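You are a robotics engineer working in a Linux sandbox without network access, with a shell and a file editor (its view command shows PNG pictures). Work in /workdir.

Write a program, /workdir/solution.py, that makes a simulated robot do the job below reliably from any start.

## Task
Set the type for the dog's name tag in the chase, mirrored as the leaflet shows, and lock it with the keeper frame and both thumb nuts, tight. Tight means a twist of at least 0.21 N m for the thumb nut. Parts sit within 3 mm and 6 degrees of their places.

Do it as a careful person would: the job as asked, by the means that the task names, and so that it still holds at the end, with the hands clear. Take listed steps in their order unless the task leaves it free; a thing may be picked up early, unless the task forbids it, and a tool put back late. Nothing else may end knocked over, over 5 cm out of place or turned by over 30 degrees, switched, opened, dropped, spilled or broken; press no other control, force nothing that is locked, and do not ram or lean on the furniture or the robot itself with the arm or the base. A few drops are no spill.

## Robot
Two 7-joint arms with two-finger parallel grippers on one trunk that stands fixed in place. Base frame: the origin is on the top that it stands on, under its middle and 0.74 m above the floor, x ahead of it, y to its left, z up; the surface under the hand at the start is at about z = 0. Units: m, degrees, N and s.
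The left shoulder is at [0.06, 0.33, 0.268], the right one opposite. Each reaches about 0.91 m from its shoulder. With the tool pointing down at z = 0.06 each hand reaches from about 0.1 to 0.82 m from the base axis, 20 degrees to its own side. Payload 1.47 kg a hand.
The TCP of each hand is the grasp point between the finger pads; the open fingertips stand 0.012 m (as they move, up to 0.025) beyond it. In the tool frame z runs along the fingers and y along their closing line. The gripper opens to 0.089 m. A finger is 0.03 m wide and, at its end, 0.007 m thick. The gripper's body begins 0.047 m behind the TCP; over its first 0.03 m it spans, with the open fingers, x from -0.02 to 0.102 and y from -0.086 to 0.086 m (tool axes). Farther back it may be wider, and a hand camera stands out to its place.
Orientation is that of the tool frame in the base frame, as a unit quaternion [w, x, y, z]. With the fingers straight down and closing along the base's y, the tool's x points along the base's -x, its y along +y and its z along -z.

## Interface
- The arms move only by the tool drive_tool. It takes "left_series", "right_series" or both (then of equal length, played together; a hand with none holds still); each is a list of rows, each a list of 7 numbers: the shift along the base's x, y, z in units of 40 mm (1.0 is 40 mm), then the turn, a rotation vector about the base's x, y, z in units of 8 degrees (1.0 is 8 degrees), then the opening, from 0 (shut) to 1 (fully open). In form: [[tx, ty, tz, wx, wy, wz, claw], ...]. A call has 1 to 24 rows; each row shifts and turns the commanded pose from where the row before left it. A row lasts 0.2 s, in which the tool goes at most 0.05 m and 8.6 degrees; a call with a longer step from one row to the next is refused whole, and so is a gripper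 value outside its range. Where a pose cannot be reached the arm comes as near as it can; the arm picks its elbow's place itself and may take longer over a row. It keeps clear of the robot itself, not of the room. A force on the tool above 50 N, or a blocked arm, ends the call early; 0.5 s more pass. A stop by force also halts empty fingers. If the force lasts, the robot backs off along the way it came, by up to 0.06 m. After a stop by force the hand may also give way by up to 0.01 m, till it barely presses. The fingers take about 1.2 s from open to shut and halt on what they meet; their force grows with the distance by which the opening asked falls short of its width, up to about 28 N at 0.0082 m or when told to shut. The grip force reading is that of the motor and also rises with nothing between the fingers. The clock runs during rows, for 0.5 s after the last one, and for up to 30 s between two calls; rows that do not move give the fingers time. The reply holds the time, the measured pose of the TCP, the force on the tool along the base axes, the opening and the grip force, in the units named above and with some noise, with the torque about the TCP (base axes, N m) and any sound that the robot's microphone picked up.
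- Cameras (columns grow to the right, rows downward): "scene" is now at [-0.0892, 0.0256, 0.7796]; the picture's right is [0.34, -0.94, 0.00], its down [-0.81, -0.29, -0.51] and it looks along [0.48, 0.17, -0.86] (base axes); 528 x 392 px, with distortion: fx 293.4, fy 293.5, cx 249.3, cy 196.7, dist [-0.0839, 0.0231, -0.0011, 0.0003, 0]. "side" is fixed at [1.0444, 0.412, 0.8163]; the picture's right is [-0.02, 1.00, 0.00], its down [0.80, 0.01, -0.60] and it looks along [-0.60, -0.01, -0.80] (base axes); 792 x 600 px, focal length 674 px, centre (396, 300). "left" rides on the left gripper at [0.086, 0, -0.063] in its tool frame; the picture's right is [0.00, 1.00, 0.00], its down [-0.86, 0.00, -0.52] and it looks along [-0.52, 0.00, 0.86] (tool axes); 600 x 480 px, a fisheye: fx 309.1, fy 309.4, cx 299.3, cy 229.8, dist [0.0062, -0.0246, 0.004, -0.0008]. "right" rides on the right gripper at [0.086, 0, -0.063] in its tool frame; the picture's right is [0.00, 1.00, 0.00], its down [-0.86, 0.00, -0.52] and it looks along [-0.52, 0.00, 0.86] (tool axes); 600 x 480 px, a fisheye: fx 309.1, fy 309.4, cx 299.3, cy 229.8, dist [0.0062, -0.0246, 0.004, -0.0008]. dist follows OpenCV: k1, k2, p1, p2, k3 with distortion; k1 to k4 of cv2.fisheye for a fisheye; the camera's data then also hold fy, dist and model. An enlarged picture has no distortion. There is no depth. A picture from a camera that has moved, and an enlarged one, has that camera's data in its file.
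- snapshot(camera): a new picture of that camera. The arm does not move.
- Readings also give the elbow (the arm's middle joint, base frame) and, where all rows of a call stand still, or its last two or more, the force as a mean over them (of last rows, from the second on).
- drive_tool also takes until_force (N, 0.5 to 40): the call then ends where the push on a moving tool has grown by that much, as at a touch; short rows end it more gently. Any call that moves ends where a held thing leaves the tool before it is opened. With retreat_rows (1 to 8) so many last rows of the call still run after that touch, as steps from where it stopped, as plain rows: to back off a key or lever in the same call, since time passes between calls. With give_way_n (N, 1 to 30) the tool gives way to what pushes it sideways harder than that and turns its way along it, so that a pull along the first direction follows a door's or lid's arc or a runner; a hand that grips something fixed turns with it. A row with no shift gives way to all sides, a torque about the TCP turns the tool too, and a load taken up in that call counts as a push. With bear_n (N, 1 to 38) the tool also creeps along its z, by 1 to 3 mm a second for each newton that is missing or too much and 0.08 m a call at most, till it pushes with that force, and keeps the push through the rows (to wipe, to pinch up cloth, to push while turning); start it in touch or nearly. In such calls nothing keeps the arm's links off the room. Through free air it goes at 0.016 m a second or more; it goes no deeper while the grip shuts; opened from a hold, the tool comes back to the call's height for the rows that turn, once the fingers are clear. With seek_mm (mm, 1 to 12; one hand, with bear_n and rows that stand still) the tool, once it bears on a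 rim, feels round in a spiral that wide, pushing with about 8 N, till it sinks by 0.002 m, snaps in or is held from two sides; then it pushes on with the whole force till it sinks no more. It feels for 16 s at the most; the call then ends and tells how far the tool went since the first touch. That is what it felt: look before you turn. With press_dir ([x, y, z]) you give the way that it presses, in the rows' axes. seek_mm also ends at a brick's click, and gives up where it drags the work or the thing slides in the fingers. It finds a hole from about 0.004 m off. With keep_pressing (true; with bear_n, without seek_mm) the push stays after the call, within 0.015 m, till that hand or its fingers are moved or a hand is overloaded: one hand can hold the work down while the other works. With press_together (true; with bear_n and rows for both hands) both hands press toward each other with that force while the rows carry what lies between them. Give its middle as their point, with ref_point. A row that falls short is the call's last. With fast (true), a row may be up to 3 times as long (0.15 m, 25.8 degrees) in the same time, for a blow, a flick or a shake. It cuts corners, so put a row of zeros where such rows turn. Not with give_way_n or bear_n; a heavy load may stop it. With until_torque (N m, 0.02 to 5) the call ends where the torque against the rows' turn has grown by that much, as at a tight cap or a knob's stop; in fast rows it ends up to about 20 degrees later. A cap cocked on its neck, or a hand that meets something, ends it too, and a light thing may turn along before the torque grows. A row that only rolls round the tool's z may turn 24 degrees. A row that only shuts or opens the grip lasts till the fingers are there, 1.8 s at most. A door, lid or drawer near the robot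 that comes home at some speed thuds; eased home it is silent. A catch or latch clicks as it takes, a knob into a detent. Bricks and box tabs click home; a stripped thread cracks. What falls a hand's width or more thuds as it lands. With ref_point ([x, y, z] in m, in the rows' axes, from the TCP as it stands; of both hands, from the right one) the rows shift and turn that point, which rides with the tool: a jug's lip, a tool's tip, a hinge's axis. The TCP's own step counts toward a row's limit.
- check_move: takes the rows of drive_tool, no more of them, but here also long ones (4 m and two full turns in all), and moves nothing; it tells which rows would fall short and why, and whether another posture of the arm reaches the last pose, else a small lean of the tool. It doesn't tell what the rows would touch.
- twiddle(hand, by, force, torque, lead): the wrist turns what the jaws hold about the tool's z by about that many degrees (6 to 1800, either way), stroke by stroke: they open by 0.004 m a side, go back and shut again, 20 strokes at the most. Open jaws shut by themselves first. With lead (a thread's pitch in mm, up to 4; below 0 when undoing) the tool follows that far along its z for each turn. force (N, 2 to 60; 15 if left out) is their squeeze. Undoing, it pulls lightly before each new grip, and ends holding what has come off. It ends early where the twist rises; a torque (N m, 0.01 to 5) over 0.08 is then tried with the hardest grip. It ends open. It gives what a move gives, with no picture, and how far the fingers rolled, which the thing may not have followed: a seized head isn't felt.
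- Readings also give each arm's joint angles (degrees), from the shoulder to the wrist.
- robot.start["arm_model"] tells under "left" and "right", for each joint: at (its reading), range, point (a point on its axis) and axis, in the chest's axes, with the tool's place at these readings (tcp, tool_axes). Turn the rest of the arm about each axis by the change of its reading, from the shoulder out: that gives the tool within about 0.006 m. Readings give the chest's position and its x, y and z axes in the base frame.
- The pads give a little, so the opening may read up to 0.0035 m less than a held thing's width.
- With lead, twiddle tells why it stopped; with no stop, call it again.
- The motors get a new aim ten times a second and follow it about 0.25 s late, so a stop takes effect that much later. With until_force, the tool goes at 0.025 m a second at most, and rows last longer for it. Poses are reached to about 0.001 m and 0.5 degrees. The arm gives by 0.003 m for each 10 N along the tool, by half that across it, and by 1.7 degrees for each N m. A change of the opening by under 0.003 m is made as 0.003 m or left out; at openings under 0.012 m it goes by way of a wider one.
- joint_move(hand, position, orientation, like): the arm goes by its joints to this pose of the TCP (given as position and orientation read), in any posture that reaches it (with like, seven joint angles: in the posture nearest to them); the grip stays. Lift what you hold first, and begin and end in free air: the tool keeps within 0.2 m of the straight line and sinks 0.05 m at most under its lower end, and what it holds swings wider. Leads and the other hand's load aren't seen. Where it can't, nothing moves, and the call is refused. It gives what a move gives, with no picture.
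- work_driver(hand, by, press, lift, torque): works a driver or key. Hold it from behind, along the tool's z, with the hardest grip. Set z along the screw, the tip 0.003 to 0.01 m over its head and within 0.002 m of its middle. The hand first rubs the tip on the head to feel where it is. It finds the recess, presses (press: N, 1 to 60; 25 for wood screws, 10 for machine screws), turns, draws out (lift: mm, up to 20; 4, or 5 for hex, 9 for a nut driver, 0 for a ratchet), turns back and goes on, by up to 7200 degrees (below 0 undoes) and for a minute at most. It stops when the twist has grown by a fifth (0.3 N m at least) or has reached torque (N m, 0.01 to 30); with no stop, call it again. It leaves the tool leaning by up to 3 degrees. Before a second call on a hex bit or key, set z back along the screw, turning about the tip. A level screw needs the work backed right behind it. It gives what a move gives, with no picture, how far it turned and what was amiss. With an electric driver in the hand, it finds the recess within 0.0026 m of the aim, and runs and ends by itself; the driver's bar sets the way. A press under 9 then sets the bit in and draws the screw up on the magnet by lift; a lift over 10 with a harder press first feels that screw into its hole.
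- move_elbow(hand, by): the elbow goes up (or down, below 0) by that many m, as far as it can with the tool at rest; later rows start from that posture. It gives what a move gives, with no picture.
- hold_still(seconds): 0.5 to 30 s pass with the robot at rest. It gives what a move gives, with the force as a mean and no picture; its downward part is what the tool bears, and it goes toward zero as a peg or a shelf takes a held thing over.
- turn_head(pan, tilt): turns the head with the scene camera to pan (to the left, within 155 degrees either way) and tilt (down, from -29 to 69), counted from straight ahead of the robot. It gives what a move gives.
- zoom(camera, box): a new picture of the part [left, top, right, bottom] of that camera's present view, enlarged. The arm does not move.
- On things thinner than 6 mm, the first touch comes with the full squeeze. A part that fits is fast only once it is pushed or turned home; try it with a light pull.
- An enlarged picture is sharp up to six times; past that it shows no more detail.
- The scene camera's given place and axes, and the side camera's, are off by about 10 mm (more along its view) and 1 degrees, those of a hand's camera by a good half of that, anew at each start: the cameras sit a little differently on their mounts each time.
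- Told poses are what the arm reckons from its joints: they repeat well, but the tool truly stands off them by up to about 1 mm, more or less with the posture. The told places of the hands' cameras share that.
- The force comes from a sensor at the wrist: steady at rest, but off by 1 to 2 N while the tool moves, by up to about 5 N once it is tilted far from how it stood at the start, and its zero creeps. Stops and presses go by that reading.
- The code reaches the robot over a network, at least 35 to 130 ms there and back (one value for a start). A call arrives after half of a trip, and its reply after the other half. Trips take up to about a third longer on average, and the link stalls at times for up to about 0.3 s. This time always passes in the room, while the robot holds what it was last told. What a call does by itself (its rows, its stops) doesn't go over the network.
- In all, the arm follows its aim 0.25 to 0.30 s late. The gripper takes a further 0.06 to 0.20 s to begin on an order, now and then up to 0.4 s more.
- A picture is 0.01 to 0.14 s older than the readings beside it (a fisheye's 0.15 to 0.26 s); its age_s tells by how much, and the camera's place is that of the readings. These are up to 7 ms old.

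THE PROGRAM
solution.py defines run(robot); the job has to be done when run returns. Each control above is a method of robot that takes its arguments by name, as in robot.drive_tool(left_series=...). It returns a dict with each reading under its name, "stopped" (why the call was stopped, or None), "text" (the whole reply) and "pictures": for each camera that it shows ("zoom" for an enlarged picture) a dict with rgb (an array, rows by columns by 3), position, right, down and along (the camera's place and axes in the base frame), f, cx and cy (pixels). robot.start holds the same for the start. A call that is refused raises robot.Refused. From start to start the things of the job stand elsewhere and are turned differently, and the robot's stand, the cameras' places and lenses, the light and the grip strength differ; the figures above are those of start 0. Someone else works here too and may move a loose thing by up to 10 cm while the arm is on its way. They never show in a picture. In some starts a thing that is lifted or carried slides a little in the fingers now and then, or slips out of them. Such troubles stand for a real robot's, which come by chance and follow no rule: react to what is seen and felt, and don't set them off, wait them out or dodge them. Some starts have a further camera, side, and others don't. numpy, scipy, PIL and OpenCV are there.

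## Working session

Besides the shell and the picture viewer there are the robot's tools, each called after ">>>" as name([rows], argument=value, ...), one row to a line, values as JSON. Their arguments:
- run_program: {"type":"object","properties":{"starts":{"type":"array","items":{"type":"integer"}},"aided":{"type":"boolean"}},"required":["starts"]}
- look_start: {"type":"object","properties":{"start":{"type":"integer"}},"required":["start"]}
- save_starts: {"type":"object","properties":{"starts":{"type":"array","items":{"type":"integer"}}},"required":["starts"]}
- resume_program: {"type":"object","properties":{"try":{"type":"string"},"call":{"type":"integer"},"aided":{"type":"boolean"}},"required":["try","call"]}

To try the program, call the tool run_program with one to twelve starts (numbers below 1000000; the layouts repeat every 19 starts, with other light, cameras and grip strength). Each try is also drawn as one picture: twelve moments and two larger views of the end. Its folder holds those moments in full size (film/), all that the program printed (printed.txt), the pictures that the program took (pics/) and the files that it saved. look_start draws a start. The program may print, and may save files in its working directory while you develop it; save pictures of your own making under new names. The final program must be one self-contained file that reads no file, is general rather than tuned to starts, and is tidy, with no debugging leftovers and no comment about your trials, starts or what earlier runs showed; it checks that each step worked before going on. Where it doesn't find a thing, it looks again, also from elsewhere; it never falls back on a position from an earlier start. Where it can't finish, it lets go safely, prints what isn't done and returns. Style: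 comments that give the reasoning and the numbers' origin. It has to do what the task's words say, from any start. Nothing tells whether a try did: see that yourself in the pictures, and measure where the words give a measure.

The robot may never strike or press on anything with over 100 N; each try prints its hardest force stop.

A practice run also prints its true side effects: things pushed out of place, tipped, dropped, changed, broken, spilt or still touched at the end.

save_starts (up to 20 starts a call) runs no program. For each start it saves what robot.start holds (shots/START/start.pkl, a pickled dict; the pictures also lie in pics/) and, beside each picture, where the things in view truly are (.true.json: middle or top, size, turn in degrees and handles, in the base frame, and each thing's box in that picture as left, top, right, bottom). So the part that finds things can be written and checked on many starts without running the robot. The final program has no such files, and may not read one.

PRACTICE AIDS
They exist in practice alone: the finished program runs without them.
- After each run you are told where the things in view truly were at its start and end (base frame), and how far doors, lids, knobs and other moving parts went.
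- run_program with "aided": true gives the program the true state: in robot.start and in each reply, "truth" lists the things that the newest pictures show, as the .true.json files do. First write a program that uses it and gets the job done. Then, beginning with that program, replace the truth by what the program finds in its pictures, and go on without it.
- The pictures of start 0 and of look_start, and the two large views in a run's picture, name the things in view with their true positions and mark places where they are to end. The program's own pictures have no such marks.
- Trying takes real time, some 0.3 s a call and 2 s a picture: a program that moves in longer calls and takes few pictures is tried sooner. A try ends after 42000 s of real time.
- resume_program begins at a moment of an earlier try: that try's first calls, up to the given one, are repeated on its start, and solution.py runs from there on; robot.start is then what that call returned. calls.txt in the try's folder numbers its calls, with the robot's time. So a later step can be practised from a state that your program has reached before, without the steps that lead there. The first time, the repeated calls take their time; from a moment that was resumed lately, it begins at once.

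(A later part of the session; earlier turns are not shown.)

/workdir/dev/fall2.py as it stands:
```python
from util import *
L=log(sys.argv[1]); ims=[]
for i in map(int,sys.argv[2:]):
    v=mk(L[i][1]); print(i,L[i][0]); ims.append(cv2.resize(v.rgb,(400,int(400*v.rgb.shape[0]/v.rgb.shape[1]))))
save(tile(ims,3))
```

>>> run_program(starts=[41,42,43,44,45,46,47,48])

```text
start 41: the program ran to its end; ended at 969 s after 680 calls; force stops 0; side effects: none; picture: runs/042_start41/film.png
truly, at the start (base frame, m): paw block middle [0.453, 0.1, 0.018], turned -123.0 degrees; letter m block middle [0.511, 0.527, 0.018], turned 106.0 degrees; letter a block middle [0.346, 0.352, 0.018], turned -105.0 degrees; letter p block middle [0.434, 0.191, 0.018], turned 139.0 degrees; letter l block middle [0.74, 0.354, 0.018], turned 35.0 degrees; letter e block middle [0.486, 0.453, 0.018], turned 141.0 degrees; bone block middle [0.561, 0.325, 0.018], turned 9.0 degrees; keeper frame middle [0.286, 0.075, 0.016], turned -147.0 degrees; thumb nut middle [0.334, -0.09, 0.007], turned 101.0 degrees; thumb nut middle [0.074, -0.046, 0.007], turned -141.0 degrees; leaflet middle [0.629, 0.022, 0.133], turned -136.0 degrees; frame rest middle [0.286, 0.075, 0.006], turned -147.0 degrees; letter t block middle [0.646, 0.396, 0.018], turned -133.0 degrees
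truly, at the end (base frame, m): paw block middle [0.323, 0.207, 0.03], turned -135.0 degrees; letter m block middle [0.339, 0.223, 0.03], turned -135.0 degrees; letter a block middle [0.353, 0.237, 0.03], turned -135.0 degrees; letter p block middle [0.365, 0.25, 0.03], turned -135.0 degrees; letter l block middle [0.377, 0.26, 0.03], turned -135.0 degrees; letter e block middle [0.387, 0.271, 0.03], turned -135.0 degrees; bone block middle [0.401, 0.285, 0.03], turned -135.0 degrees; keeper frame middle [0.362, 0.247, 0.026], turned -135.0 degrees; thumb nut middle [0.432, 0.316, 0.037], turned 141.0 degrees; thumb nut middle [0.292, 0.176, 0.037], turned 46.0 degrees
P: the P has slid far in the fingers
M: the M is not seen clearly where it was
M: stopped in row 6 (left hand): the held thing left the tool; the commanded pose is now the measured one
nut: the nut is not seen clearly where it was
DONE 10 []
real 1176

start 42: the program ran to its end; ended at 898 s after 603 calls; force stops 0; side effects: none; picture: runs/042_start42/film.png
truly, at the start (base frame, m): paw block middle [0.255, -0.001, 0.018], turned 0.0 degrees; letter m block middle [0.208, -0.162, 0.018], turned 60.0 degrees; letter a block middle [0.322, 0.06, 0.018], turned -34.0 degrees; letter p block middle [0.373, 0.035, 0.018], turned -141.0 degrees; letter l block middle [0.429, 0.017, 0.018], turned -108.0 degrees; letter e block middle [0.416, -0.159, 0.018], turned -50.0 degrees; bone block middle [0.325, 0.003, 0.018], turned 98.0 degrees; keeper frame middle [0.814, -0.008, 0.016], turned -34.0 degrees; thumb nut middle [0.727, -0.191, 0.007], turned -145.0 degrees; thumb nut middle [0.49, 0.039, 0.007], turned -136.0 degrees; leaflet middle [0.625, 0.218, 0.133],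 turned -1.0 degrees; letter t block middle [0.213, 0.027, 0.018], turned 2.0 degrees; leather name tag middle [0.16, 0.192, 0.002], turned 6.0 degrees; frame rest middle [0.814, -0.008, 0.006], turned -34.0 degrees
truly, at the end (base frame, m): paw block middle [0.576, -0.068, 0.03], turned 1.0 degrees; letter m block middle [0.554, -0.068, 0.03], turned 0.0 degrees; letter a block middle [0.533, -0.068, 0.03], turned 0.0 degrees; letter p block middle [0.515, -0.068, 0.03], turned 0.0 degrees; letter l block middle [0.5, -0.068, 0.03], turned 0.0 degrees; letter e block middle [0.485, -0.068, 0.03], turned 0.0 degrees; bone block middle [0.465, -0.068, 0.03], turned 0.0 degrees; keeper frame middle [0.521, -0.068, 0.026], turned 0.0 degrees; thumb nut middle [0.62, -0.068, 0.037], turned -14.0 degrees; thumb nut middle [0.42, -0.068, 0.037], turned -142.0 degrees
A: stopped (left hand): the held thing left the tool; the commanded pose is now the measured one
nut: stopped in row 5 (right hand): the held thing left the tool; the commanded pose is now the measured one
DONE 10 []
real 1072

start 43: the program ran to its end; ended at 820 s after 597 calls; force stops 0; side effects: none; picture: runs/042_start43/film.png
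truly, at the start (base frame, m): paw block middle [0.267, 0.142, 0.018], turned -173.0 degrees; letter m block middle [0.285, -0.127, 0.018], turned 57.0 degrees; letter a block middle [0.147, -0.002, 0.018], turned 133.0 degrees; letter p block middle [0.141, 0.176, 0.018], turned 168.0 degrees; letter l block middle [0.177, -0.228, 0.018], turned 146.0 degrees; letter e block middle [0.079, -0.231, 0.018], turned -45.0 degrees; bone block middle [0.023, 0.14, 0.018], turned 49.0 degrees; keeper frame middle [0.524, -0.397, 0.016], turned -37.0 degrees; thumb nut middle [0.293, -0.346, 0.007], turned -172.0 degrees; thumb nut middle [0.413, -0.195, 0.007], turned 116.0 degrees; leaflet middle [0.518, 0.004, 0.133], turned -28.0 degrees; frame rest middle [0.524, -0.397, 0.006], turned -37.0 degrees
truly, at the end (base frame, m): paw block middle [0.288, -0.243, 0.03], turned -45.0 degrees; letter m block middle [0.273, -0.227, 0.03], turned -45.0 degrees; letter a block middle [0.259, -0.213, 0.03], turned -45.0 degrees; letter p block middle [0.246, -0.2, 0.03], turned -45.0 degrees; letter l block middle [0.235, -0.189, 0.03], turned -45.0 degrees; letter e block middle [0.224, -0.179, 0.03], turned -45.0 degrees; bone block middle [0.21, -0.164, 0.03], turned -45.0 degrees; keeper frame middle [0.249, -0.204, 0.026], turned 135.0 degrees; thumb nut middle [0.319, -0.274, 0.037], turned 174.0 degrees; thumb nut middle [0.179, -0.133, 0.037], turned -73.0 degrees
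keeper: the keeper is not seen clearly where it was
DONE 10 []
real 966

start 44: the program ran to its end; ended at 616 s after 479 calls; force stops 0; side effects: none; picture: runs/042_start44/film.png
truly, at the start (base frame, m): paw block middle [0.226, 0.144, 0.018], turned -105.0 degrees; letter m block middle [0.153, -0.134, 0.018], turned -171.0 degrees; letter a block middle [0.358, -0.114, 0.018], turned -57.0 degrees; letter p block middle [-0.033, 0.112, 0.018], turned 100.0 degrees; letter l block middle [0.246, 0.025, 0.018], turned -64.0 degrees; letter e block middle [0.167, 0.001, 0.018], turned 145.0 degrees; bone block middle [0.118, 0.195, 0.018], turned 55.0 degrees; keeper frame middle [0.634, -0.378, 0.016], turned -62.0 degrees; thumb nut middle [0.448, -0.321, 0.007], turned -131.0 degrees; thumb nut middle [0.422, -0.193, 0.007], turned 179.0 degrees; leaflet middle [0.595, -0.009, 0.133], turned -33.0 degrees; letter t block middle [0.17, 0.081, 0.018], turned -43.0 degrees; leather name tag middle [0.249, 0.235, 0.002], turned -39.0 degrees; frame rest middle [0.634, -0.378, 0.006], turned -62.0 degrees
truly, at the end (base frame, m): paw block middle [0.36, -0.244, 0.03], turned -45.0 degrees; letter m block middle [0.343, -0.227, 0.03], turned -45.0 degrees; letter a block middle [0.329, -0.213, 0.03], turned -45.0 degrees; letter p block middle [0.316, -0.2, 0.03], turned -45.0 degrees; letter l block middle [0.305, -0.189, 0.03], turned -45.0 degrees; letter e block middle [0.295, -0.179, 0.03], turned -45.0 degrees; bone block middle [0.281, -0.164, 0.03], turned -45.0 degrees; keeper frame middle [0.32, -0.204, 0.026], turned 135.0 degrees; thumb nut middle [0.39, -0.274, 0.037], turned -149.0 degrees; thumb nut middle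 [0.249, -0.133, 0.037], turned 170.0 degrees
DONE 10 []
real 741

start 45: the program ran to its end; ended at 1087 s after 719 calls; force stops 0; side effects: none; picture: runs/042_start45/film.png
truly, at the start (base frame, m): paw block middle [0.579, 0.386, 0.018], turned 86.0 degrees; letter m block middle [0.688, 0.42, 0.018], turned 173.0 degrees; letter a block middle [0.579, 0.558, 0.018], turned 157.0 degrees; letter p block middle [0.535, 0.298, 0.018], turned -107.0 degrees; letter l block middle [0.513, 0.376, 0.018], turned -139.0 degrees; letter e block middle [0.484, 0.241, 0.018], turned 137.0 degrees; bone block middle [0.473, 0.501, 0.018], turned 42.0 degrees; keeper frame middle [0.17, -0.021, 0.016], turned -145.0 degrees; thumb nut middle [0.507, 0.108, 0.007], turned 25.0 degrees; thumb nut middle [0.269, -0.1, 0.007], turned -119.0 degrees; leaflet middle [0.59, -0.026, 0.133], turned -133.0 degrees; frame rest middle [0.17, -0.021, 0.006], turned -145.0 degrees; letter t block middle [0.646, 0.396, 0.018], turned -133.0 degrees
truly, at the end (base frame, m): paw block middle [0.323, 0.206, 0.03], turned -135.0 degrees; letter m block middle [0.339, 0.223, 0.03], turned -135.0 degrees; letter a block middle [0.353, 0.237, 0.03], turned -135.0 degrees; letter p block middle [0.365, 0.25, 0.03], turned -135.0 degrees; letter l block middle [0.376, 0.26, 0.03], turned -135.0 degrees; letter e block middle [0.387, 0.271, 0.03], turned -135.0 degrees; bone block middle [0.401, 0.285, 0.03], turned -135.0 degrees; keeper frame middle [0.362, 0.247, 0.026], turned 45.0 degrees; thumb nut middle [0.432, 0.316, 0.037], turned -87.0 degrees; thumb nut middle [0.292, 0.176, 0.037], turned 99.0 degrees
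P: stopped in row 7 (left hand): the held thing left the tool; the commanded pose is now the measured one
paw: stopped in row 7 (left hand): the held thing left the tool; the commanded pose is now the measured one
nut: stopped in row 7 (left hand): the held thing left the tool; the commanded pose is now the measured one
nut: the nut is not seen clearly where it was
DONE 10 []
real 1308

start 46: the program ran to its end; ended at 1127 s after 963 calls; force stops 0; side effects: none; picture: runs/042_start46/film.png
truly, at the start (base frame, m): paw block middle [0.06, -0.1, 0.018], turned 136.0 degrees; letter m block middle [0.471, -0.316, 0.018], turned -125.0 degrees; letter a block middle [0.381, -0.006, 0.018], turned -33.0 degrees; letter p block middle [0.288, 0.078, 0.018], turned 27.0 degrees; letter l block middle [0.405, -0.133, 0.018], turned 19.0 degrees; letter e block middle [0.127, -0.062, 0.018], turned -10.0 degrees; bone block middle [0.292, -0.299, 0.018], turned 176.0 degrees; keeper frame middle [0.663, -0.277, 0.016], turned -49.0 degrees; thumb nut middle [0.436, -0.464, 0.007], turned 62.0 degrees; thumb nut middle [0.433, -0.052, 0.007], turned 46.0 degrees; leaflet middle [0.599, 0.016, 0.133], turned -48.0 degrees; frame rest middle [0.663, -0.277, 0.006], turned -49.0 degrees; letter t block middle [0.17, 0.081, 0.018], turned -43.0 degrees
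truly, at the end (base frame, m): paw block middle [0.359, -0.242, 0.03], turned -45.0 degrees; letter m block middle [0.343, -0.227, 0.03], turned -45.0 degrees; letter a block middle [0.329, -0.213, 0.03], turned -45.0 degrees; letter p block middle [0.316, -0.2, 0.03], turned -45.0 degrees; letter l block middle [0.305, -0.189, 0.03], turned -45.0 degrees; letter e block middle [0.295, -0.179, 0.03], turned -45.0 degrees; bone block middle [0.281, -0.164, 0.03], turned -45.0 degrees; keeper frame middle [0.32, -0.203, 0.026], turned -45.0 degrees; thumb nut middle [0.39, -0.274, 0.037], turned 6.0 degrees; thumb nut middle [0.249, -0.133, 0.037], turned -104.0 degrees
bone: stopped (left hand): the held thing left the tool; the commanded pose is now the measured one
L: the L does not sit in its place
DONE 10 []
real 1392

start 47: the program ran to its end; ended at 969 s after 648 calls; force stops 0; side effects: none; picture: runs/042_start47/film.png
truly, at the start (base frame, m): paw block middle [0.676, 0.34, 0.018], turned 118.0 degrees; letter m block middle [0.452, 0.14, 0.018], turned -85.0 degrees; letter a block middle [0.544, 0.512, 0.018], turned -33.0 degrees; letter p block middle [0.785, 0.477, 0.018], turned -40.0 degrees; letter l block middle [0.491, 0.178, 0.018], turned -44.0 degrees; letter e block middle [0.545, 0.222, 0.018], turned 128.0 degrees; bone block middle [0.566, 0.337, 0.018], turned -143.0 degrees; keeper frame middle [0.186, 0.009, 0.016], turned -140.0 degrees; thumb nut middle [0.366, 0.11, 0.007], turned 131.0 degrees; thumb nut middle [0.127, 0.136, 0.007], turned 171.0 degrees; leaflet middle [0.553, -0.01, 0.133], turned -145.0 degrees; letter t block middle [0.646, 0.396, 0.018], turned -133.0 degrees; frame rest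 middle [0.186, 0.009, 0.006], turned -140.0 degrees
truly, at the end (base frame, m): paw block middle [0.323, 0.206, 0.03], turned -135.0 degrees; letter m block middle [0.338, 0.222, 0.03], turned -135.0 degrees; letter a block middle [0.353, 0.237, 0.03], turned -135.0 degrees; letter p block middle [0.366, 0.249, 0.03], turned -135.0 degrees; letter l block middle [0.376, 0.26, 0.03], turned -135.0 degrees; letter e block middle [0.387, 0.271, 0.03], turned -135.0 degrees; bone block middle [0.401, 0.285, 0.03], turned -135.0 degrees; keeper frame middle [0.362, 0.246, 0.026], turned -135.0 degrees; thumb nut middle [0.432, 0.316, 0.037], turned 126.0 degrees; thumb nut middle [0.292, 0.176, 0.037], turned -117.0 degrees
E: stopped in row 7 (left hand): the held thing left the tool; the commanded pose is now the measured one
nut: the nut is not seen clearly where it was
DONE 10 []
real 1123

start 48: the program ran to its end; ended at 913 s after 742 calls; force stops 0; side effects: none; picture: runs/042_start48/film.png
truly, at the start (base frame, m): paw block middle [0.277, -0.056, 0.018], turned 119.0 degrees; letter m block middle [0.074, 0.136, 0.018], turned -34.0 degrees; letter a block middle [0.386, -0.079, 0.018], turned 162.0 degrees; letter p block middle [0.517, -0.208, 0.018], turned -34.0 degrees; letter l block middle [0.336, 0.05, 0.018], turned 132.0 degrees; letter e block middle [0.164, 0.023, 0.018], turned 180.0 degrees; bone block middle [0.111, 0.041, 0.018], turned 53.0 degrees; keeper frame middle [0.55, -0.363, 0.016], turned -32.0 degrees; thumb nut middle [0.372, -0.134, 0.007], turned -56.0 degrees; thumb nut middle [0.452, -0.137, 0.007], turned 118.0 degrees; leaflet middle [0.559, 0.059, 0.133], turned -47.0 degrees; frame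 rest middle [0.55, -0.363, 0.006], turned -32.0 degrees; letter t block middle [0.17, 0.081, 0.018], turned -43.0 degrees; leather name tag middle [0.249, 0.235, 0.002], turned -39.0 degrees
truly, at the end (base frame, m): paw block middle [0.36, -0.243, 0.03], turned -46.0 degrees; letter m block middle [0.343, -0.227, 0.03], turned -45.0 degrees; letter a block middle [0.329, -0.213, 0.03], turned -45.0 degrees; letter p block middle [0.316, -0.2, 0.03], turned -45.0 degrees; letter l block middle [0.305, -0.189, 0.03], turned -45.0 degrees; letter e block middle [0.295, -0.179, 0.03], turned -45.0 degrees; bone block middle [0.281, -0.164, 0.03], turned -45.0 degrees; keeper frame middle [0.32, -0.204, 0.026], turned 135.0 degrees; thumb nut middle [0.425, -0.142, 0.007], turned -106.0 degrees; thumb nut middle [0.452, -0.137, 0.007], turned 118.0 degrees
M: the M has slid far in the fingers
keeper: stopped (right hand): the held thing left the tool; the commanded pose is now the measured one
keeper: the keeper slipped out of the fingers
keeper: no hand can take the keeper where it is
keeper: stopped in row 5 (left hand): the held thing left the tool; the commanded pose is now the measured one
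keeper: the keeper slipped out of the fingers
keeper: stopped (right hand): the held thing left the tool; the commanded pose is now the measured one
keeper: the keeper slipped out of the fingers
nut: no grasp of the nut holds up to a closer look
nut: no grasp of the nut holds up to a closer look
nut: no grasp of the nut holds up to a closer look
nut: no grasp of the nut holds up to a closer look
nut: no grasp of the nut holds up to a closer look
nut: no grasp of the nut holds up to a closer look
nut: no grasp of the nut holds up to a closer look
nut: no grasp of the nut holds up to a closer look
DONE 8 []
real 1079
```

```bash
cd /workdir; grep -v "ways\|chase (\|stroke\|stud\|at grasp" runs/042_start48/say.txt | cut -c1-210 | awk '/ADV 5/{f=1} f' | head -110
```

```text
[262 260s L60] ADV 5  
[267 265s L62] M right [ 6.6  -0.   38.57  0.    0.   -1.   21.7 ] 38 True (343.7 -226.8 12.1 -45.0) [0. 0. 1.]
[272 272s L64]   gripped 22.1 (0.4 0.1 -0.3 -0.0) 0.76
[276 279s L65]   tracked [0.   0.09 0.03 0.   0.   0.01] 0.53
[276 279s L65]   TROUBLE the M has slid far in the fingers
[276 279s L65] ADV 5  
[276 279s L65]   recover 22.1 (350.5 -233.0 113.2 135.0)
[281 289s L65]   down True [-0.25  0.24  0.16] [0.1 0.2 0.2]
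[287 299s L66]   set bone (0.9 -0.4 0.0 0.0) 1.0
[288 299s L67]   set E (0.4 -0.2 0.0 0.3) 1.0
[289 299s L68]   set L (0.3 -0.3 0.0 0.1) 1.0
[290 299s L69]   set P (0.1 -0.6 0.0 -0.1) 1.0
[291 299s L70]   set A (0.1 0.0 0.0 -0.3) 1.0
[291 299s L70] ADV 5  
[297 305s L72] M right [ 6.6   0.   38.57  0.   -0.   -1.   21.7 ] 38 True (343.7 -226.8 12.1 -45.0) [0. 0. 1.]
[302 312s L74]   gripped 22.1 (0.1 0.1 0.2 -0.7) 0.9
[306 319s L75]   tracked [-0.    0.02 -0.07  0.   -0.    0.55] 0.91
[309 322s L77]   tracked [-0.    0.02 -0.04  0.   -0.    0.41] 0.99
[312 324s L79]   tracked [-0.    0.04 -0.03 -0.    0.    0.15] 0.95
[314 326s L80]   tracked [ 0.    0.03  0.   -0.    0.    0.47] 0.99
[314 326s L80]   in True (0.4 0.4 0.3 -0.2) [0.1 0.1 0.2]
[315 328s L80]   slid False (-0.2 0.4 1.2 -0.4)
[318 332s L81]   set M (-0.1 0.0 0.0 0.3) 0.83
[318 332s L81] ADV 6  
[323 336s L83] paw right [ 6.1   0.   38.57  0.   -0.   -1.   21.7 ] 29 True (358.9 -242.0 12.1 -45.0) [0. 0. 1.]
[328 343s L85]   gripped 22.1 (0.2 0.0 -0.1 0.3) 0.99
[332 350s L86]   tracked [ 0.   -0.04 -0.05  0.   -0.   -0.21] 0.99
[335 353s L88]   tracked [ 0.   -0.03 -3.2   0.    0.   -0.1 ] 0.99
[338 355s L90]   tracked [-0.    0.03 -0.07  0.    0.   -0.1 ] 0.99
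[340 357s L91]   tracked [-0.    0.02  0.    0.   -0.   -0.05] 1.0
[340 357s L91]   in False (-0.2 0.1 -0.1 -0.2) [-0.68 -0.09  2.72]
[343 361s L92]   set paw (1.3 0.2 0.0 -0.6) 1.0
[343 361s L92] ADV 7  
[349 368s L94] keeper right [ 0.    0.   24.59  0.   -0.   -1.   50.  ] 26 True (320.2 -203.3 22.1 -45.0) [0. 0. 1.]
[354 379s L96]   gripped 49.9 (0.6 -0.1 0.3 -0.1) 0.91
[356 385s L96]   SOUND joint_move thud
[356 385s L96]   STOP joint_move stopped (right hand): the held thing left the tool; the commanded pose is now the measured one
[356 385s L96]   TROUBLE stopped (right hand): the held thing left the tool; the commanded pose is now the measured one
[356 385s L96] ADV 7  
[356 385s L96]   recover 39.6 (461.3 -237.1 141.8 48.8)
[361 396s L96]   down False [ 0.43 -0.01 -4.59] [0.12 0.22 0.13]
[361 396s L96]   TROUBLE the keeper slipped out of the fingers
[361 396s L96] ADV 7  doubt
[361 396s L96]   recover 0.0 (549.4 -362.3 30.2 148.1)
[373 416s L99]   votes [ 509.32 -162.23    6.  ] 0.07958208507402995
[387 438s L105]   suspect [ 509.32 -162.23    6.  ] [ 470.47 -240.85   38.3 ] [-0.74  0.46  0.49] [ 470.09 -240.84   36.61] [ 0.71 -0.46 -0.53] 238 0.53 0.48
[387 438s L105] ADV 7  doubt
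[391 452s L106]   set bone (1.2 0.0 0.0 0.0) 0.98
[392 452s L107]   set E (0.8 0.3 0.0 0.2) 1.0
[393 452s L108]   set L (0.6 0.2 0.0 0.2) 0.98
[394 452s L109]   set P (0.3 -0.2 0.0 0.1) 0.98
[395 452s L110]   set A (0.3 0.5 0.0 0.2) 1.0
[396 452s L111]   set M (0.1 0.6 0.0 -0.0) 0.99
[397 452s L112]   set paw (1.6 0.6 0.0 -0.5) 1.0
[397 452s L112] ADV 7  
[397 452s L112]   TROUBLE no hand can take the keeper where it is
[397 452s L112] ADV 7 lost 
[406 467s L115]   votes [ 449.77 -303.75    6.  ] 0.04920260962338226
[418 482s L121]   suspect [ 449.77 -303.75    6.  ] [ 478.96 -248.77    5.75] [-0.08  0.03  1.  ] [ 478.87 -248.64    6.81] [-0.18  0.09  0.98] 575 0.85 0.96
[418 482s L121] ADV 7  
[423 508s L121] keeper left [-0.   18.4  27.45  0.    0.   -1.   13.2 ] 57 False (255.4 -268.0 0.0 135.0) [0. 0. 1.]
[425 517s L121]   gripped 13.100000000000001 13.2
[430 528s L121]   down True [ 0.16 -0.27 -2.12] [ 0.8 -1.   0.2]
[432 532s L121] ADV 7  
[438 535s L123] keeper left [ 0.    0.   24.59  0.   -0.   -1.   50.  ] 18 True (320.2 -203.3 22.1 -45.0) [0. 0. 1.]
[443 545s L125]   gripped 49.9 (-0.8 -0.1 -0.2 -0.0) 0.89
[444 547s L125]   STOP drive_tool stopped in row 5 (left hand): the held thing left the tool; the commanded pose is now the measured one
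[444 547s L125]   TROUBLE stopped in row 5 (left hand): the held thing left the tool; the commanded pose is now the measured one
[444 547s L125] ADV 7  
[444 547s L125]   recover 22.8 (256.6 -268.7 88.8 -45.4)
[448 554s L125]   down True [ 0.22 -0.71  0.11] [0.6 0.1 1.3]
[448 554s L125]   TROUBLE the keeper slipped out of the fingers
[448 554s L125] ADV 7  doubt
[448 554s L125]   recover 0.0 (257.1 -270.0 24.7 -44.9)
[453 566s L125]   SOUND drive_tool thud
[460 579s L128]   votes [ 204.49 -352.06    6.  ] 0.016037079235579815
[474 600s L134]   suspect [ 204.49 -352.06    6.  ] [ 263.38 -379.76    3.04] [ 0.    0.01 -1.  ] [ 261.6  -380.25    1.89] [-0.01 -0.02 -1.  ] 547 0.85 0.9
[474 600s L134] ADV 7  doubt
[477 610s L135]   set bone (0.9 -0.3 0.0 0.0) 1.0
[478 610s L136]   set E (0.5 -0.1 0.0 0.3) 1.0
[479 610s L137]   set L (0.3 -0.2 0.0 0.1) 0.98
[480 610s L138]   set P (0.1 -0.5 0.0 0.1) 1.0
[481 610s L139]   set A (0.0 0.2 0.0 0.2) 1.0
[482 610s L140]   set M (-0.1 0.2 0.0 -0.0) 0.99
[483 610s L141]   set paw (1.5 0.2 0.0 -0.5) 1.0
[483 610s L141] ADV 7  
[489 617s L143] keeper right [25.    0.   24.59  0.   -0.   -1.   50.  ] 8 False (242.4 -47.7 0.0 15.0) [0. 0. 1.]
[494 629s L145]   gripped 49.9 (-0.6 -0.0 0.2 -0.1) 0.88
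[499 641s L145]   down True [-0.01 -0.17 -1.2 ] [ 0.4  0.  -1.8]
[501 644s L145] ADV 7  
[506 646s L147] keeper right [ 0.    0.   24.59  0.   -0.   -1.   50.  ] 26 True (320.2 -203.3 22.1 -45.0) [0. 0. 1.]
[511 656s L149]   gripped 49.9 (-0.4 0.1 -0.3 0.1) 0.94
[513 660s L149]   STOP joint_move stopped (right hand): the held thing left the tool; the commanded pose is now the measured one
[513 660s L149]   TROUBLE stopped (right hand): the held thing left the tool; the commanded pose is now the measured one
[513 660s L149] ADV 7  
[513 660s L149]   recover 23.7 (329.5 -131.2 122.5 -28.4)
[518 669s L149]   down True [-0.08  0.5  -0.47] [ 0.3 -0.1  0.5]
[518 669s L149]   TROUBLE the keeper slipped out of the fingers
[518 669s L149] ADV 7  doubt
[518 669s L149]   recover 0.0 (244.6 -47.2 23.4 14.9)
[530 692s L152]   votes [ 444.61 -247.3     6.  ] 0.22257735226356848
[542 711s L158]   suspect [ 444.61 -247.3     6.  ] [ 372.3  -135.49   13.03] [ 0.12  0.1  -0.99] [ 371.86 -135.81    8.87] [ 0.2   0.16 -0.97] 403 0.91 0.92
[542 711s L158] ADV 7  doubt
[547 726s L159]   set bone (1.4 -0.3 0.0 0.0) 0.98
[548 726s L160]   set E (0.9 -0.1 0.0 0.3) 1.0
[549 726s L161]   set L (0.6 -0.2 0.0 0.1) 0.98
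[550 726s L162]   set P (0.4 -0.6 0.0 0.1) 1.0
[551 726s L163]   set A (0.3 0.1 0.0 0.2) 1.0
[552 726s L164]   set M (0.2 0.1 0.0 0.3) 0.99
[553 726s L165]   set paw (1.7 0.1 0.0 -0.5) 1.0
```

```bash
cd /workdir; grep -v "ways\|chase (\|stroke\|stud\|at grasp\|  set " runs/042_start48/say.txt | cut -c1-210 | awk '/\[553 /{f=1} f' | head -50; cd dev; python3 fall2.py 042_start48 96 99 112 115 149 152 154 156
```

```text
[553 726s L165] ADV 7  
[558 752s L165] keeper left [-40.    18.4   27.45   0.    -0.    -1.    13.2 ] 71 False (257.7 -322.3 0.0 -45.0) [0. 0. 1.]
[560 760s L165]   gripped 13.100000000000001 13.2
[565 770s L165]   down True [-0.05 -0.56 -1.49] [ 0.6 -0.3 -1.2]
[567 774s L165] ADV 7  
[573 778s L167] keeper left [ 0.    0.   24.59  0.   -0.   -1.   50.  ] 26 True (320.2 -203.3 22.1 -45.0) [0. 0. 1.]
[578 788s L169]   gripped 49.9 (-0.2 -0.1 0.3 -0.1) 0.92
[582 794s L170]   tracked [ 0.06  0.15  0.19  0.   -0.47  0.08] 0.79
[585 797s L172]   tracked [ 0.05  0.15  0.22 -0.   -0.35  0.06] 0.88
[588 800s L174]   tracked [ 0.02  0.02 -0.04  0.   -0.17 -0.01] 0.8
[590 804s L175]   tracked [ 0.02  0.    0.04  0.   -0.14  0.01] 0.99
[590 804s L175]   in True (0.5 -0.2 0.1 -0.1) [0.43 0.77 2.95]
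[593 807s L176] ADV 8  
[614 822s L188]   TROUBLE no grasp of the nut holds up to a closer look
[614 822s L188] ADV 8  
[632 835s L200]   TROUBLE no grasp of the nut holds up to a closer look
[632 835s L200] ADV 8  
[650 848s L212]   TROUBLE no grasp of the nut holds up to a closer look
[650 848s L212] ADV 8  
[668 860s L224]   TROUBLE no grasp of the nut holds up to a closer look
[668 860s L224] ADV 8  
[686 872s L236]   TROUBLE no grasp of the nut holds up to a closer look
[686 872s L236] ADV 8  
[704 885s L248]   TROUBLE no grasp of the nut holds up to a closer look
[704 885s L248] ADV 8  
[722 897s L260]   TROUBLE no grasp of the nut holds up to a closer look
[722 897s L260] ADV 8  
[740 910s L272]   TROUBLE no grasp of the nut holds up to a closer look
96 look/examine/find
99 look/examine/find
112 look/examine/find
115 look/examine/find
149 look/examine/find
152 look/examine/find
154 look/examine/find
156 look/examine/find
```

View /workdir/dev/v.png

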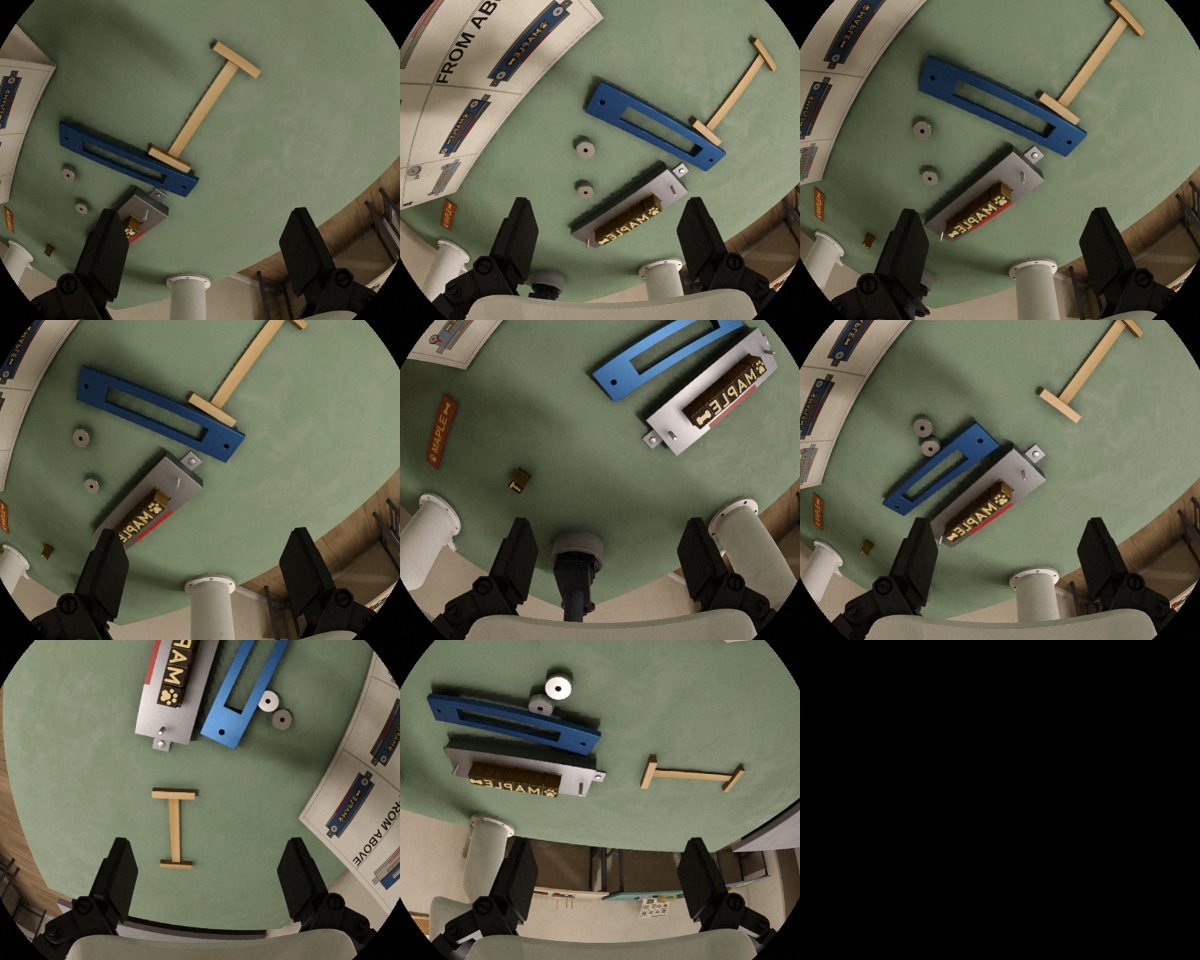

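```bash
cd /workdir; for s in 41 42 43 45 46 47; do echo "=== $s"; grep -v "ways\|chase (\|stroke\|stud\|ADV\|votes" runs/042_start$s/say.txt | cut -c1-175 | grep -B2 -A3 "TROUBLE\|SOUND\|REFUSED" | grep -v "  set .* 1.0$\|^--" | sed 's/; the commanded pose.*//' | grep -v "STOP"; done
```

```text
=== 41
[219 185s L42]   gripped 22.1 (-0.1 0.1 -0.1 0.6) 0.79
[223 195s L43]   tracked [ 0.    0.02 -3.61  0.    0.   -4.37] 0.54
[223 195s L43]   TROUBLE the P has slid far in the fingers
[223 195s L43]   recover 22.1 (357.3 240.6 112.5 -135.7)
[228 208s L43]   down True [ 1.35 -0.11  4.3 ] [ 0.2 -0.2  0.1]
[234 218s L44]   set bone (-0.6 -0.5 -0.0 -0.0) 0.98
[294 280s L70] M left [ 6.6  -0.   38.57  0.    0.   -1.   21.7 ] 29 True (338.9 221.8 12.1 -135.0) [0. 0. 1.]
[296 284s L71]   at grasp (510.6 525.6 0.0 106.3) (510.5 526.0 -0.3 106.3) 0.01
[296 284s L71]   TROUBLE the M is not seen clearly where it was
[296 284s L71]   recover 32.4 (508.8 532.2 38.7 -74.0)
[319 312s L80]   suspect [567.42 544.74   6.  ] [568.25 544.8   16.85] [-0. -0.  1.] [568.42 545.07  16.35] [-0.01 -0.    1.  ] 377 0.55 0.62
[337 341s L89]   gripped 22.1 (0.2 0.3 -0.1 -0.6) 0.84
[338 342s L89]   TROUBLE stopped in row 6 (left hand): the held thing left the tool
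[338 342s L89]   recover 0.0 (566.9 552.3 99.6 99.1)
[362 372s L98]   suspect [574.37 547.9    6.  ] [568.58 545.18  16.83] [-0.01  0.    1.  ] [568.53 545.32  16.29] [-0.02  0.    1.  ] 397 0.57 0.61
[469 505s L144]   in True (-0.3 0.2 -0.8 0.0) [ 0.5 -0.6 -0.1]
[520 620s L155]   tight True (0.2 -0.4 9.1 157.0)
[527 639s L156]   TROUBLE the nut is not seen clearly where it was
[552 676s L165]   suspect [ 75.89 -48.77   6.  ] [ 74.53 -49.22   9.9 ] [-0.14  0.68  0.72] [ 74.6  -46.32   8.78] [-0.08  0.46  0.88] 122 0.2 0.3
[552 676s L165]   suspect [ 75.89 -48.77   6.  ] [ 73.92 -49.07   9.59] [-0.1   0.69  0.72] [ 75.22 -50.34  12.07] [ 0.22 -0.84 -0.49] 147 0.42 0.3
[552 676s L165]   suspect [ 75.89 -48.77   6.  ] [ 73.39 -49.77   9.64] [0.08 0.69 0.72] [ 73.8  -45.89   7.19] [0.14 0.43 0.89] 126 0.19 0.36
=== 42
[221 199s L49]   gripped 22.0 (0.1 -0.2 0.3 0.6) 0.94
[223 203s L49]   TROUBLE stopped (left hand): the held thing left the tool
[223 203s L49]   recover 0.0 (498.2 -48.1 118.5 -8.3)
[245 236s L58]   suspect [471.47  -2.08   6.  ] [470.45  -0.26   9.82] [-0.67  0.74 -0.06] [471.12  -0.17   7.78] [-0.65  0.76  0.  ] 993 0.9 0.59
[506 691s L141]   gripped 27.900000000000002 (-0.1 -0.0 -0.7 0.2) 0.98
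[507 692s L141]   TROUBLE stopped in row 5 (right hand): the held thing left the tool
[507 692s L141]   recover 0.0 (728.1 -191.0 81.3 -0.2)
[531 728s L150]   suspect [ 726.05 -193.11    6.  ] [ 725.02 -189.61    5.7 ] [0.   0.03 1.  ] [ 724.87 -189.34    5.57] [-0.01 -0.01  1.  ] 640 0.83 0.75
[536 761s L152] nut right [ 0.    0.   27.76  0.   -0.   -1.   28.  ] 23 True (620.4 -66.5 30.3 0.0) [0. 0. 1.]
=== 43
[379 421s L96] keeper left [ 0.    0.   24.59  0.   -0.   -1.   50.  ] 26 True (249.1 -203.3 21.5 -44.9) [0. 0. 1.]
[381 428s L97]   at grasp (284.2 -83.4 0.2 -44.5) (285.5 -82.0 1.2 -45.2) 0.21
[381 428s L97]   TROUBLE the keeper is not seen clearly where it was
[381 428s L97]   recover 61.1 (284.7 -83.0 24.2 -44.8)
[407 472s L106]   suspect [282.43 -76.83   6.  ] [243.9  -33.94   3.7 ] [ 0.02  0.03 -1.  ] [244.19 -34.92   3.02] [-0.01 -0.   -1.  ] 598 0.88 0.97
[411 483s L107]   set bone (0.2 -0.1 -0.0 -0.1) 0.73
=== 45
[214 175s L40]   gripped 22.0 (-0.2 0.1 0.4 0.1) 0.91
[215 177s L40]   TROUBLE stopped in row 7 (left hand): the held thing left the tool
[215 177s L40]   recover 0.0 (532.6 289.6 99.8 -106.7)
[239 211s L49]   suspect [524.53 266.15   6.  ] [526.26 268.08   8.84] [-0.36 -0.93 -0.06] [526.14 268.89   7.8 ] [-0.35 -0.94 -0.02] 1027 0.91 0.6
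[347 360s L89]   gripped 22.0 (-0.5 0.0 0.8 -0.1) 0.98
[348 362s L89]   TROUBLE stopped in row 7 (left hand): the held thing left the tool
[348 362s L89]   recover 0.0 (579.1 393.0 100.6 -94.0)
[372 394s L98]   suspect [572.25 342.6   13.  ] [573.79 341.26  11.32] [-0.02 -1.   -0.1 ] [573.57 341.61  10.14] [-0.04 -1.   -0.01] 1049 0.94 0.64
[457 528s L130]   gripped 27.599999999999998 (-0.4 -0.0 -0.5 -0.3) 1.0
[458 530s L130]   TROUBLE stopped in row 7 (left hand): the held thing left the tool
[458 530s L130]   recover 0.0 (507.2 107.8 89.8 120.3)
[482 567s L139]   suspect [462.89  92.99   6.  ] [463.08  89.23   6.84] [ 0.02 -0.01 -1.  ] [463.08  89.02   6.82] [-0.   -0.04 -1.  ] 722 0.98 0.47
[488 604s L139] nut left [  5.27   9.14 -12.76  -0.43  -0.75   0.5   28.  ] 145 False (433.7 161.5 19.1 135.0) [ 0.71  0.71 -0.  ]
[550 747s L153] nut left [ 0.    0.   27.76  0.   -0.   -1.   28.  ] 15 True (433.0 316.6 30.1 5.0) [0. 0. 1.]
[552 751s L154]   at grasp (479.0 206.8 0.0 20.0) (478.7 207.2 -0.3 20.0) 0.22
[552 751s L154]   TROUBLE the nut is not seen clearly where it was
[552 751s L154]   recover 38.800000000000004 (478.9 207.1 28.1 19.7)
[575 784s L163]   suspect [417.86 196.52   6.  ] [417.87 199.76   5.97] [ 0.04 -0.04  1.  ] [418.22 199.06   6.4 ] [-0.    0.01  1.  ] 713 0.94 0.73
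[581 815s L165] nut left [ 0.    0.   27.76  0.   -0.   -1.   28.  ] 15 True (433.0 316.6 30.1 -95.0) [0. 0. 1.]
=== 46
[120 71s L5]   gripped 22.0 (0.0 -0.0 -0.0 0.0) 0.98
[122 74s L5]   TROUBLE stopped (left hand): the held thing left the tool
[122 74s L5]   recover 0.0 (293.4 -251.8 109.9 -20.3)
[146 111s L14]   suspect [ 278.86 -334.1     6.  ] [ 278.54 -331.18   11.87] [ 0.59  0.81 -0.02] [ 277.65 -332.57   10.92] [-0.61 -0.78 -0.1 ] 1022 0.84 0.54
[152 137s L14] bone right [ -1.46 -19.82  17.8    0.17   0.98   0.    35.6 ] 116 False (229.7 -268.5 12.8 -135.0) [ 0.71 -0.71  0.  ]
[282 327s L57]   slid True (3.3 0.2 0.1 0.3)
[285 330s L58]   TROUBLE the L does not sit in its place
[285 330s L58]   recover 32.4 (314.9 -197.9 110.4 -44.7)
[309 372s L67]   suspect [ 310.08 -188.88   20.  ] [ 303.8  -189.06   28.1 ] [-0.01  0.17  0.98] [ 303.96 -191.18   25.85] [-0.02 -0.29 -0.96] -20 -0.04 0.46
[309 372s L67]   suspect [ 310.08 -188.88   20.  ] [ 305.01 -189.31   28.16] [-0.    0.19  0.98] [ 305.51 -187.23   26.68] [-0.01  0.13  0.99] 150 0.44 0.37
=== 47
[158 120s L16]   gripped 22.0 (0.0 -0.0 0.2 0.6) 0.95
[159 122s L16]   TROUBLE stopped in row 7 (left hand): the held thing left the tool
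[159 122s L16]   recover 0.0 (540.0 229.1 100.5 128.5)
[183 162s L25]   suspect [594.13 257.53   6.  ] [594.33 256.05   8.06] [ 0.85 -0.53 -0.05] [594.05 256.57   6.65] [ 0.86 -0.51  0.  ] 974 0.9 0.63
[447 550s L120] nut left [ 0.    0.   27.76  0.   -0.   -1.   28.  ] 23 True (433.1 316.6 30.2 85.0) [0. 0. 1.]
[449 555s L121]   at grasp (366.4 110.5 0.0 0.0) (365.9 110.5 -0.8 0.0) 0.0
[449 555s L121]   TROUBLE the nut is not seen clearly where it was
[449 555s L121]   recover 39.6 (365.8 110.2 27.5 -0.1)
[473 593s L130]   suspect [452.12  65.93   6.  ] [448.71  68.14   5.99] [0.07 0.   1.  ] [449.3   68.28   6.4 ] [-0.01  0.    1.  ] 717 0.91 0.7
[480 631s L132] nut right [ 7.    0.   27.76  0.   -0.   -1.   28.  ] 27 False (440.3 168.3 0.0 135.0) [0. 0. 1.]
```

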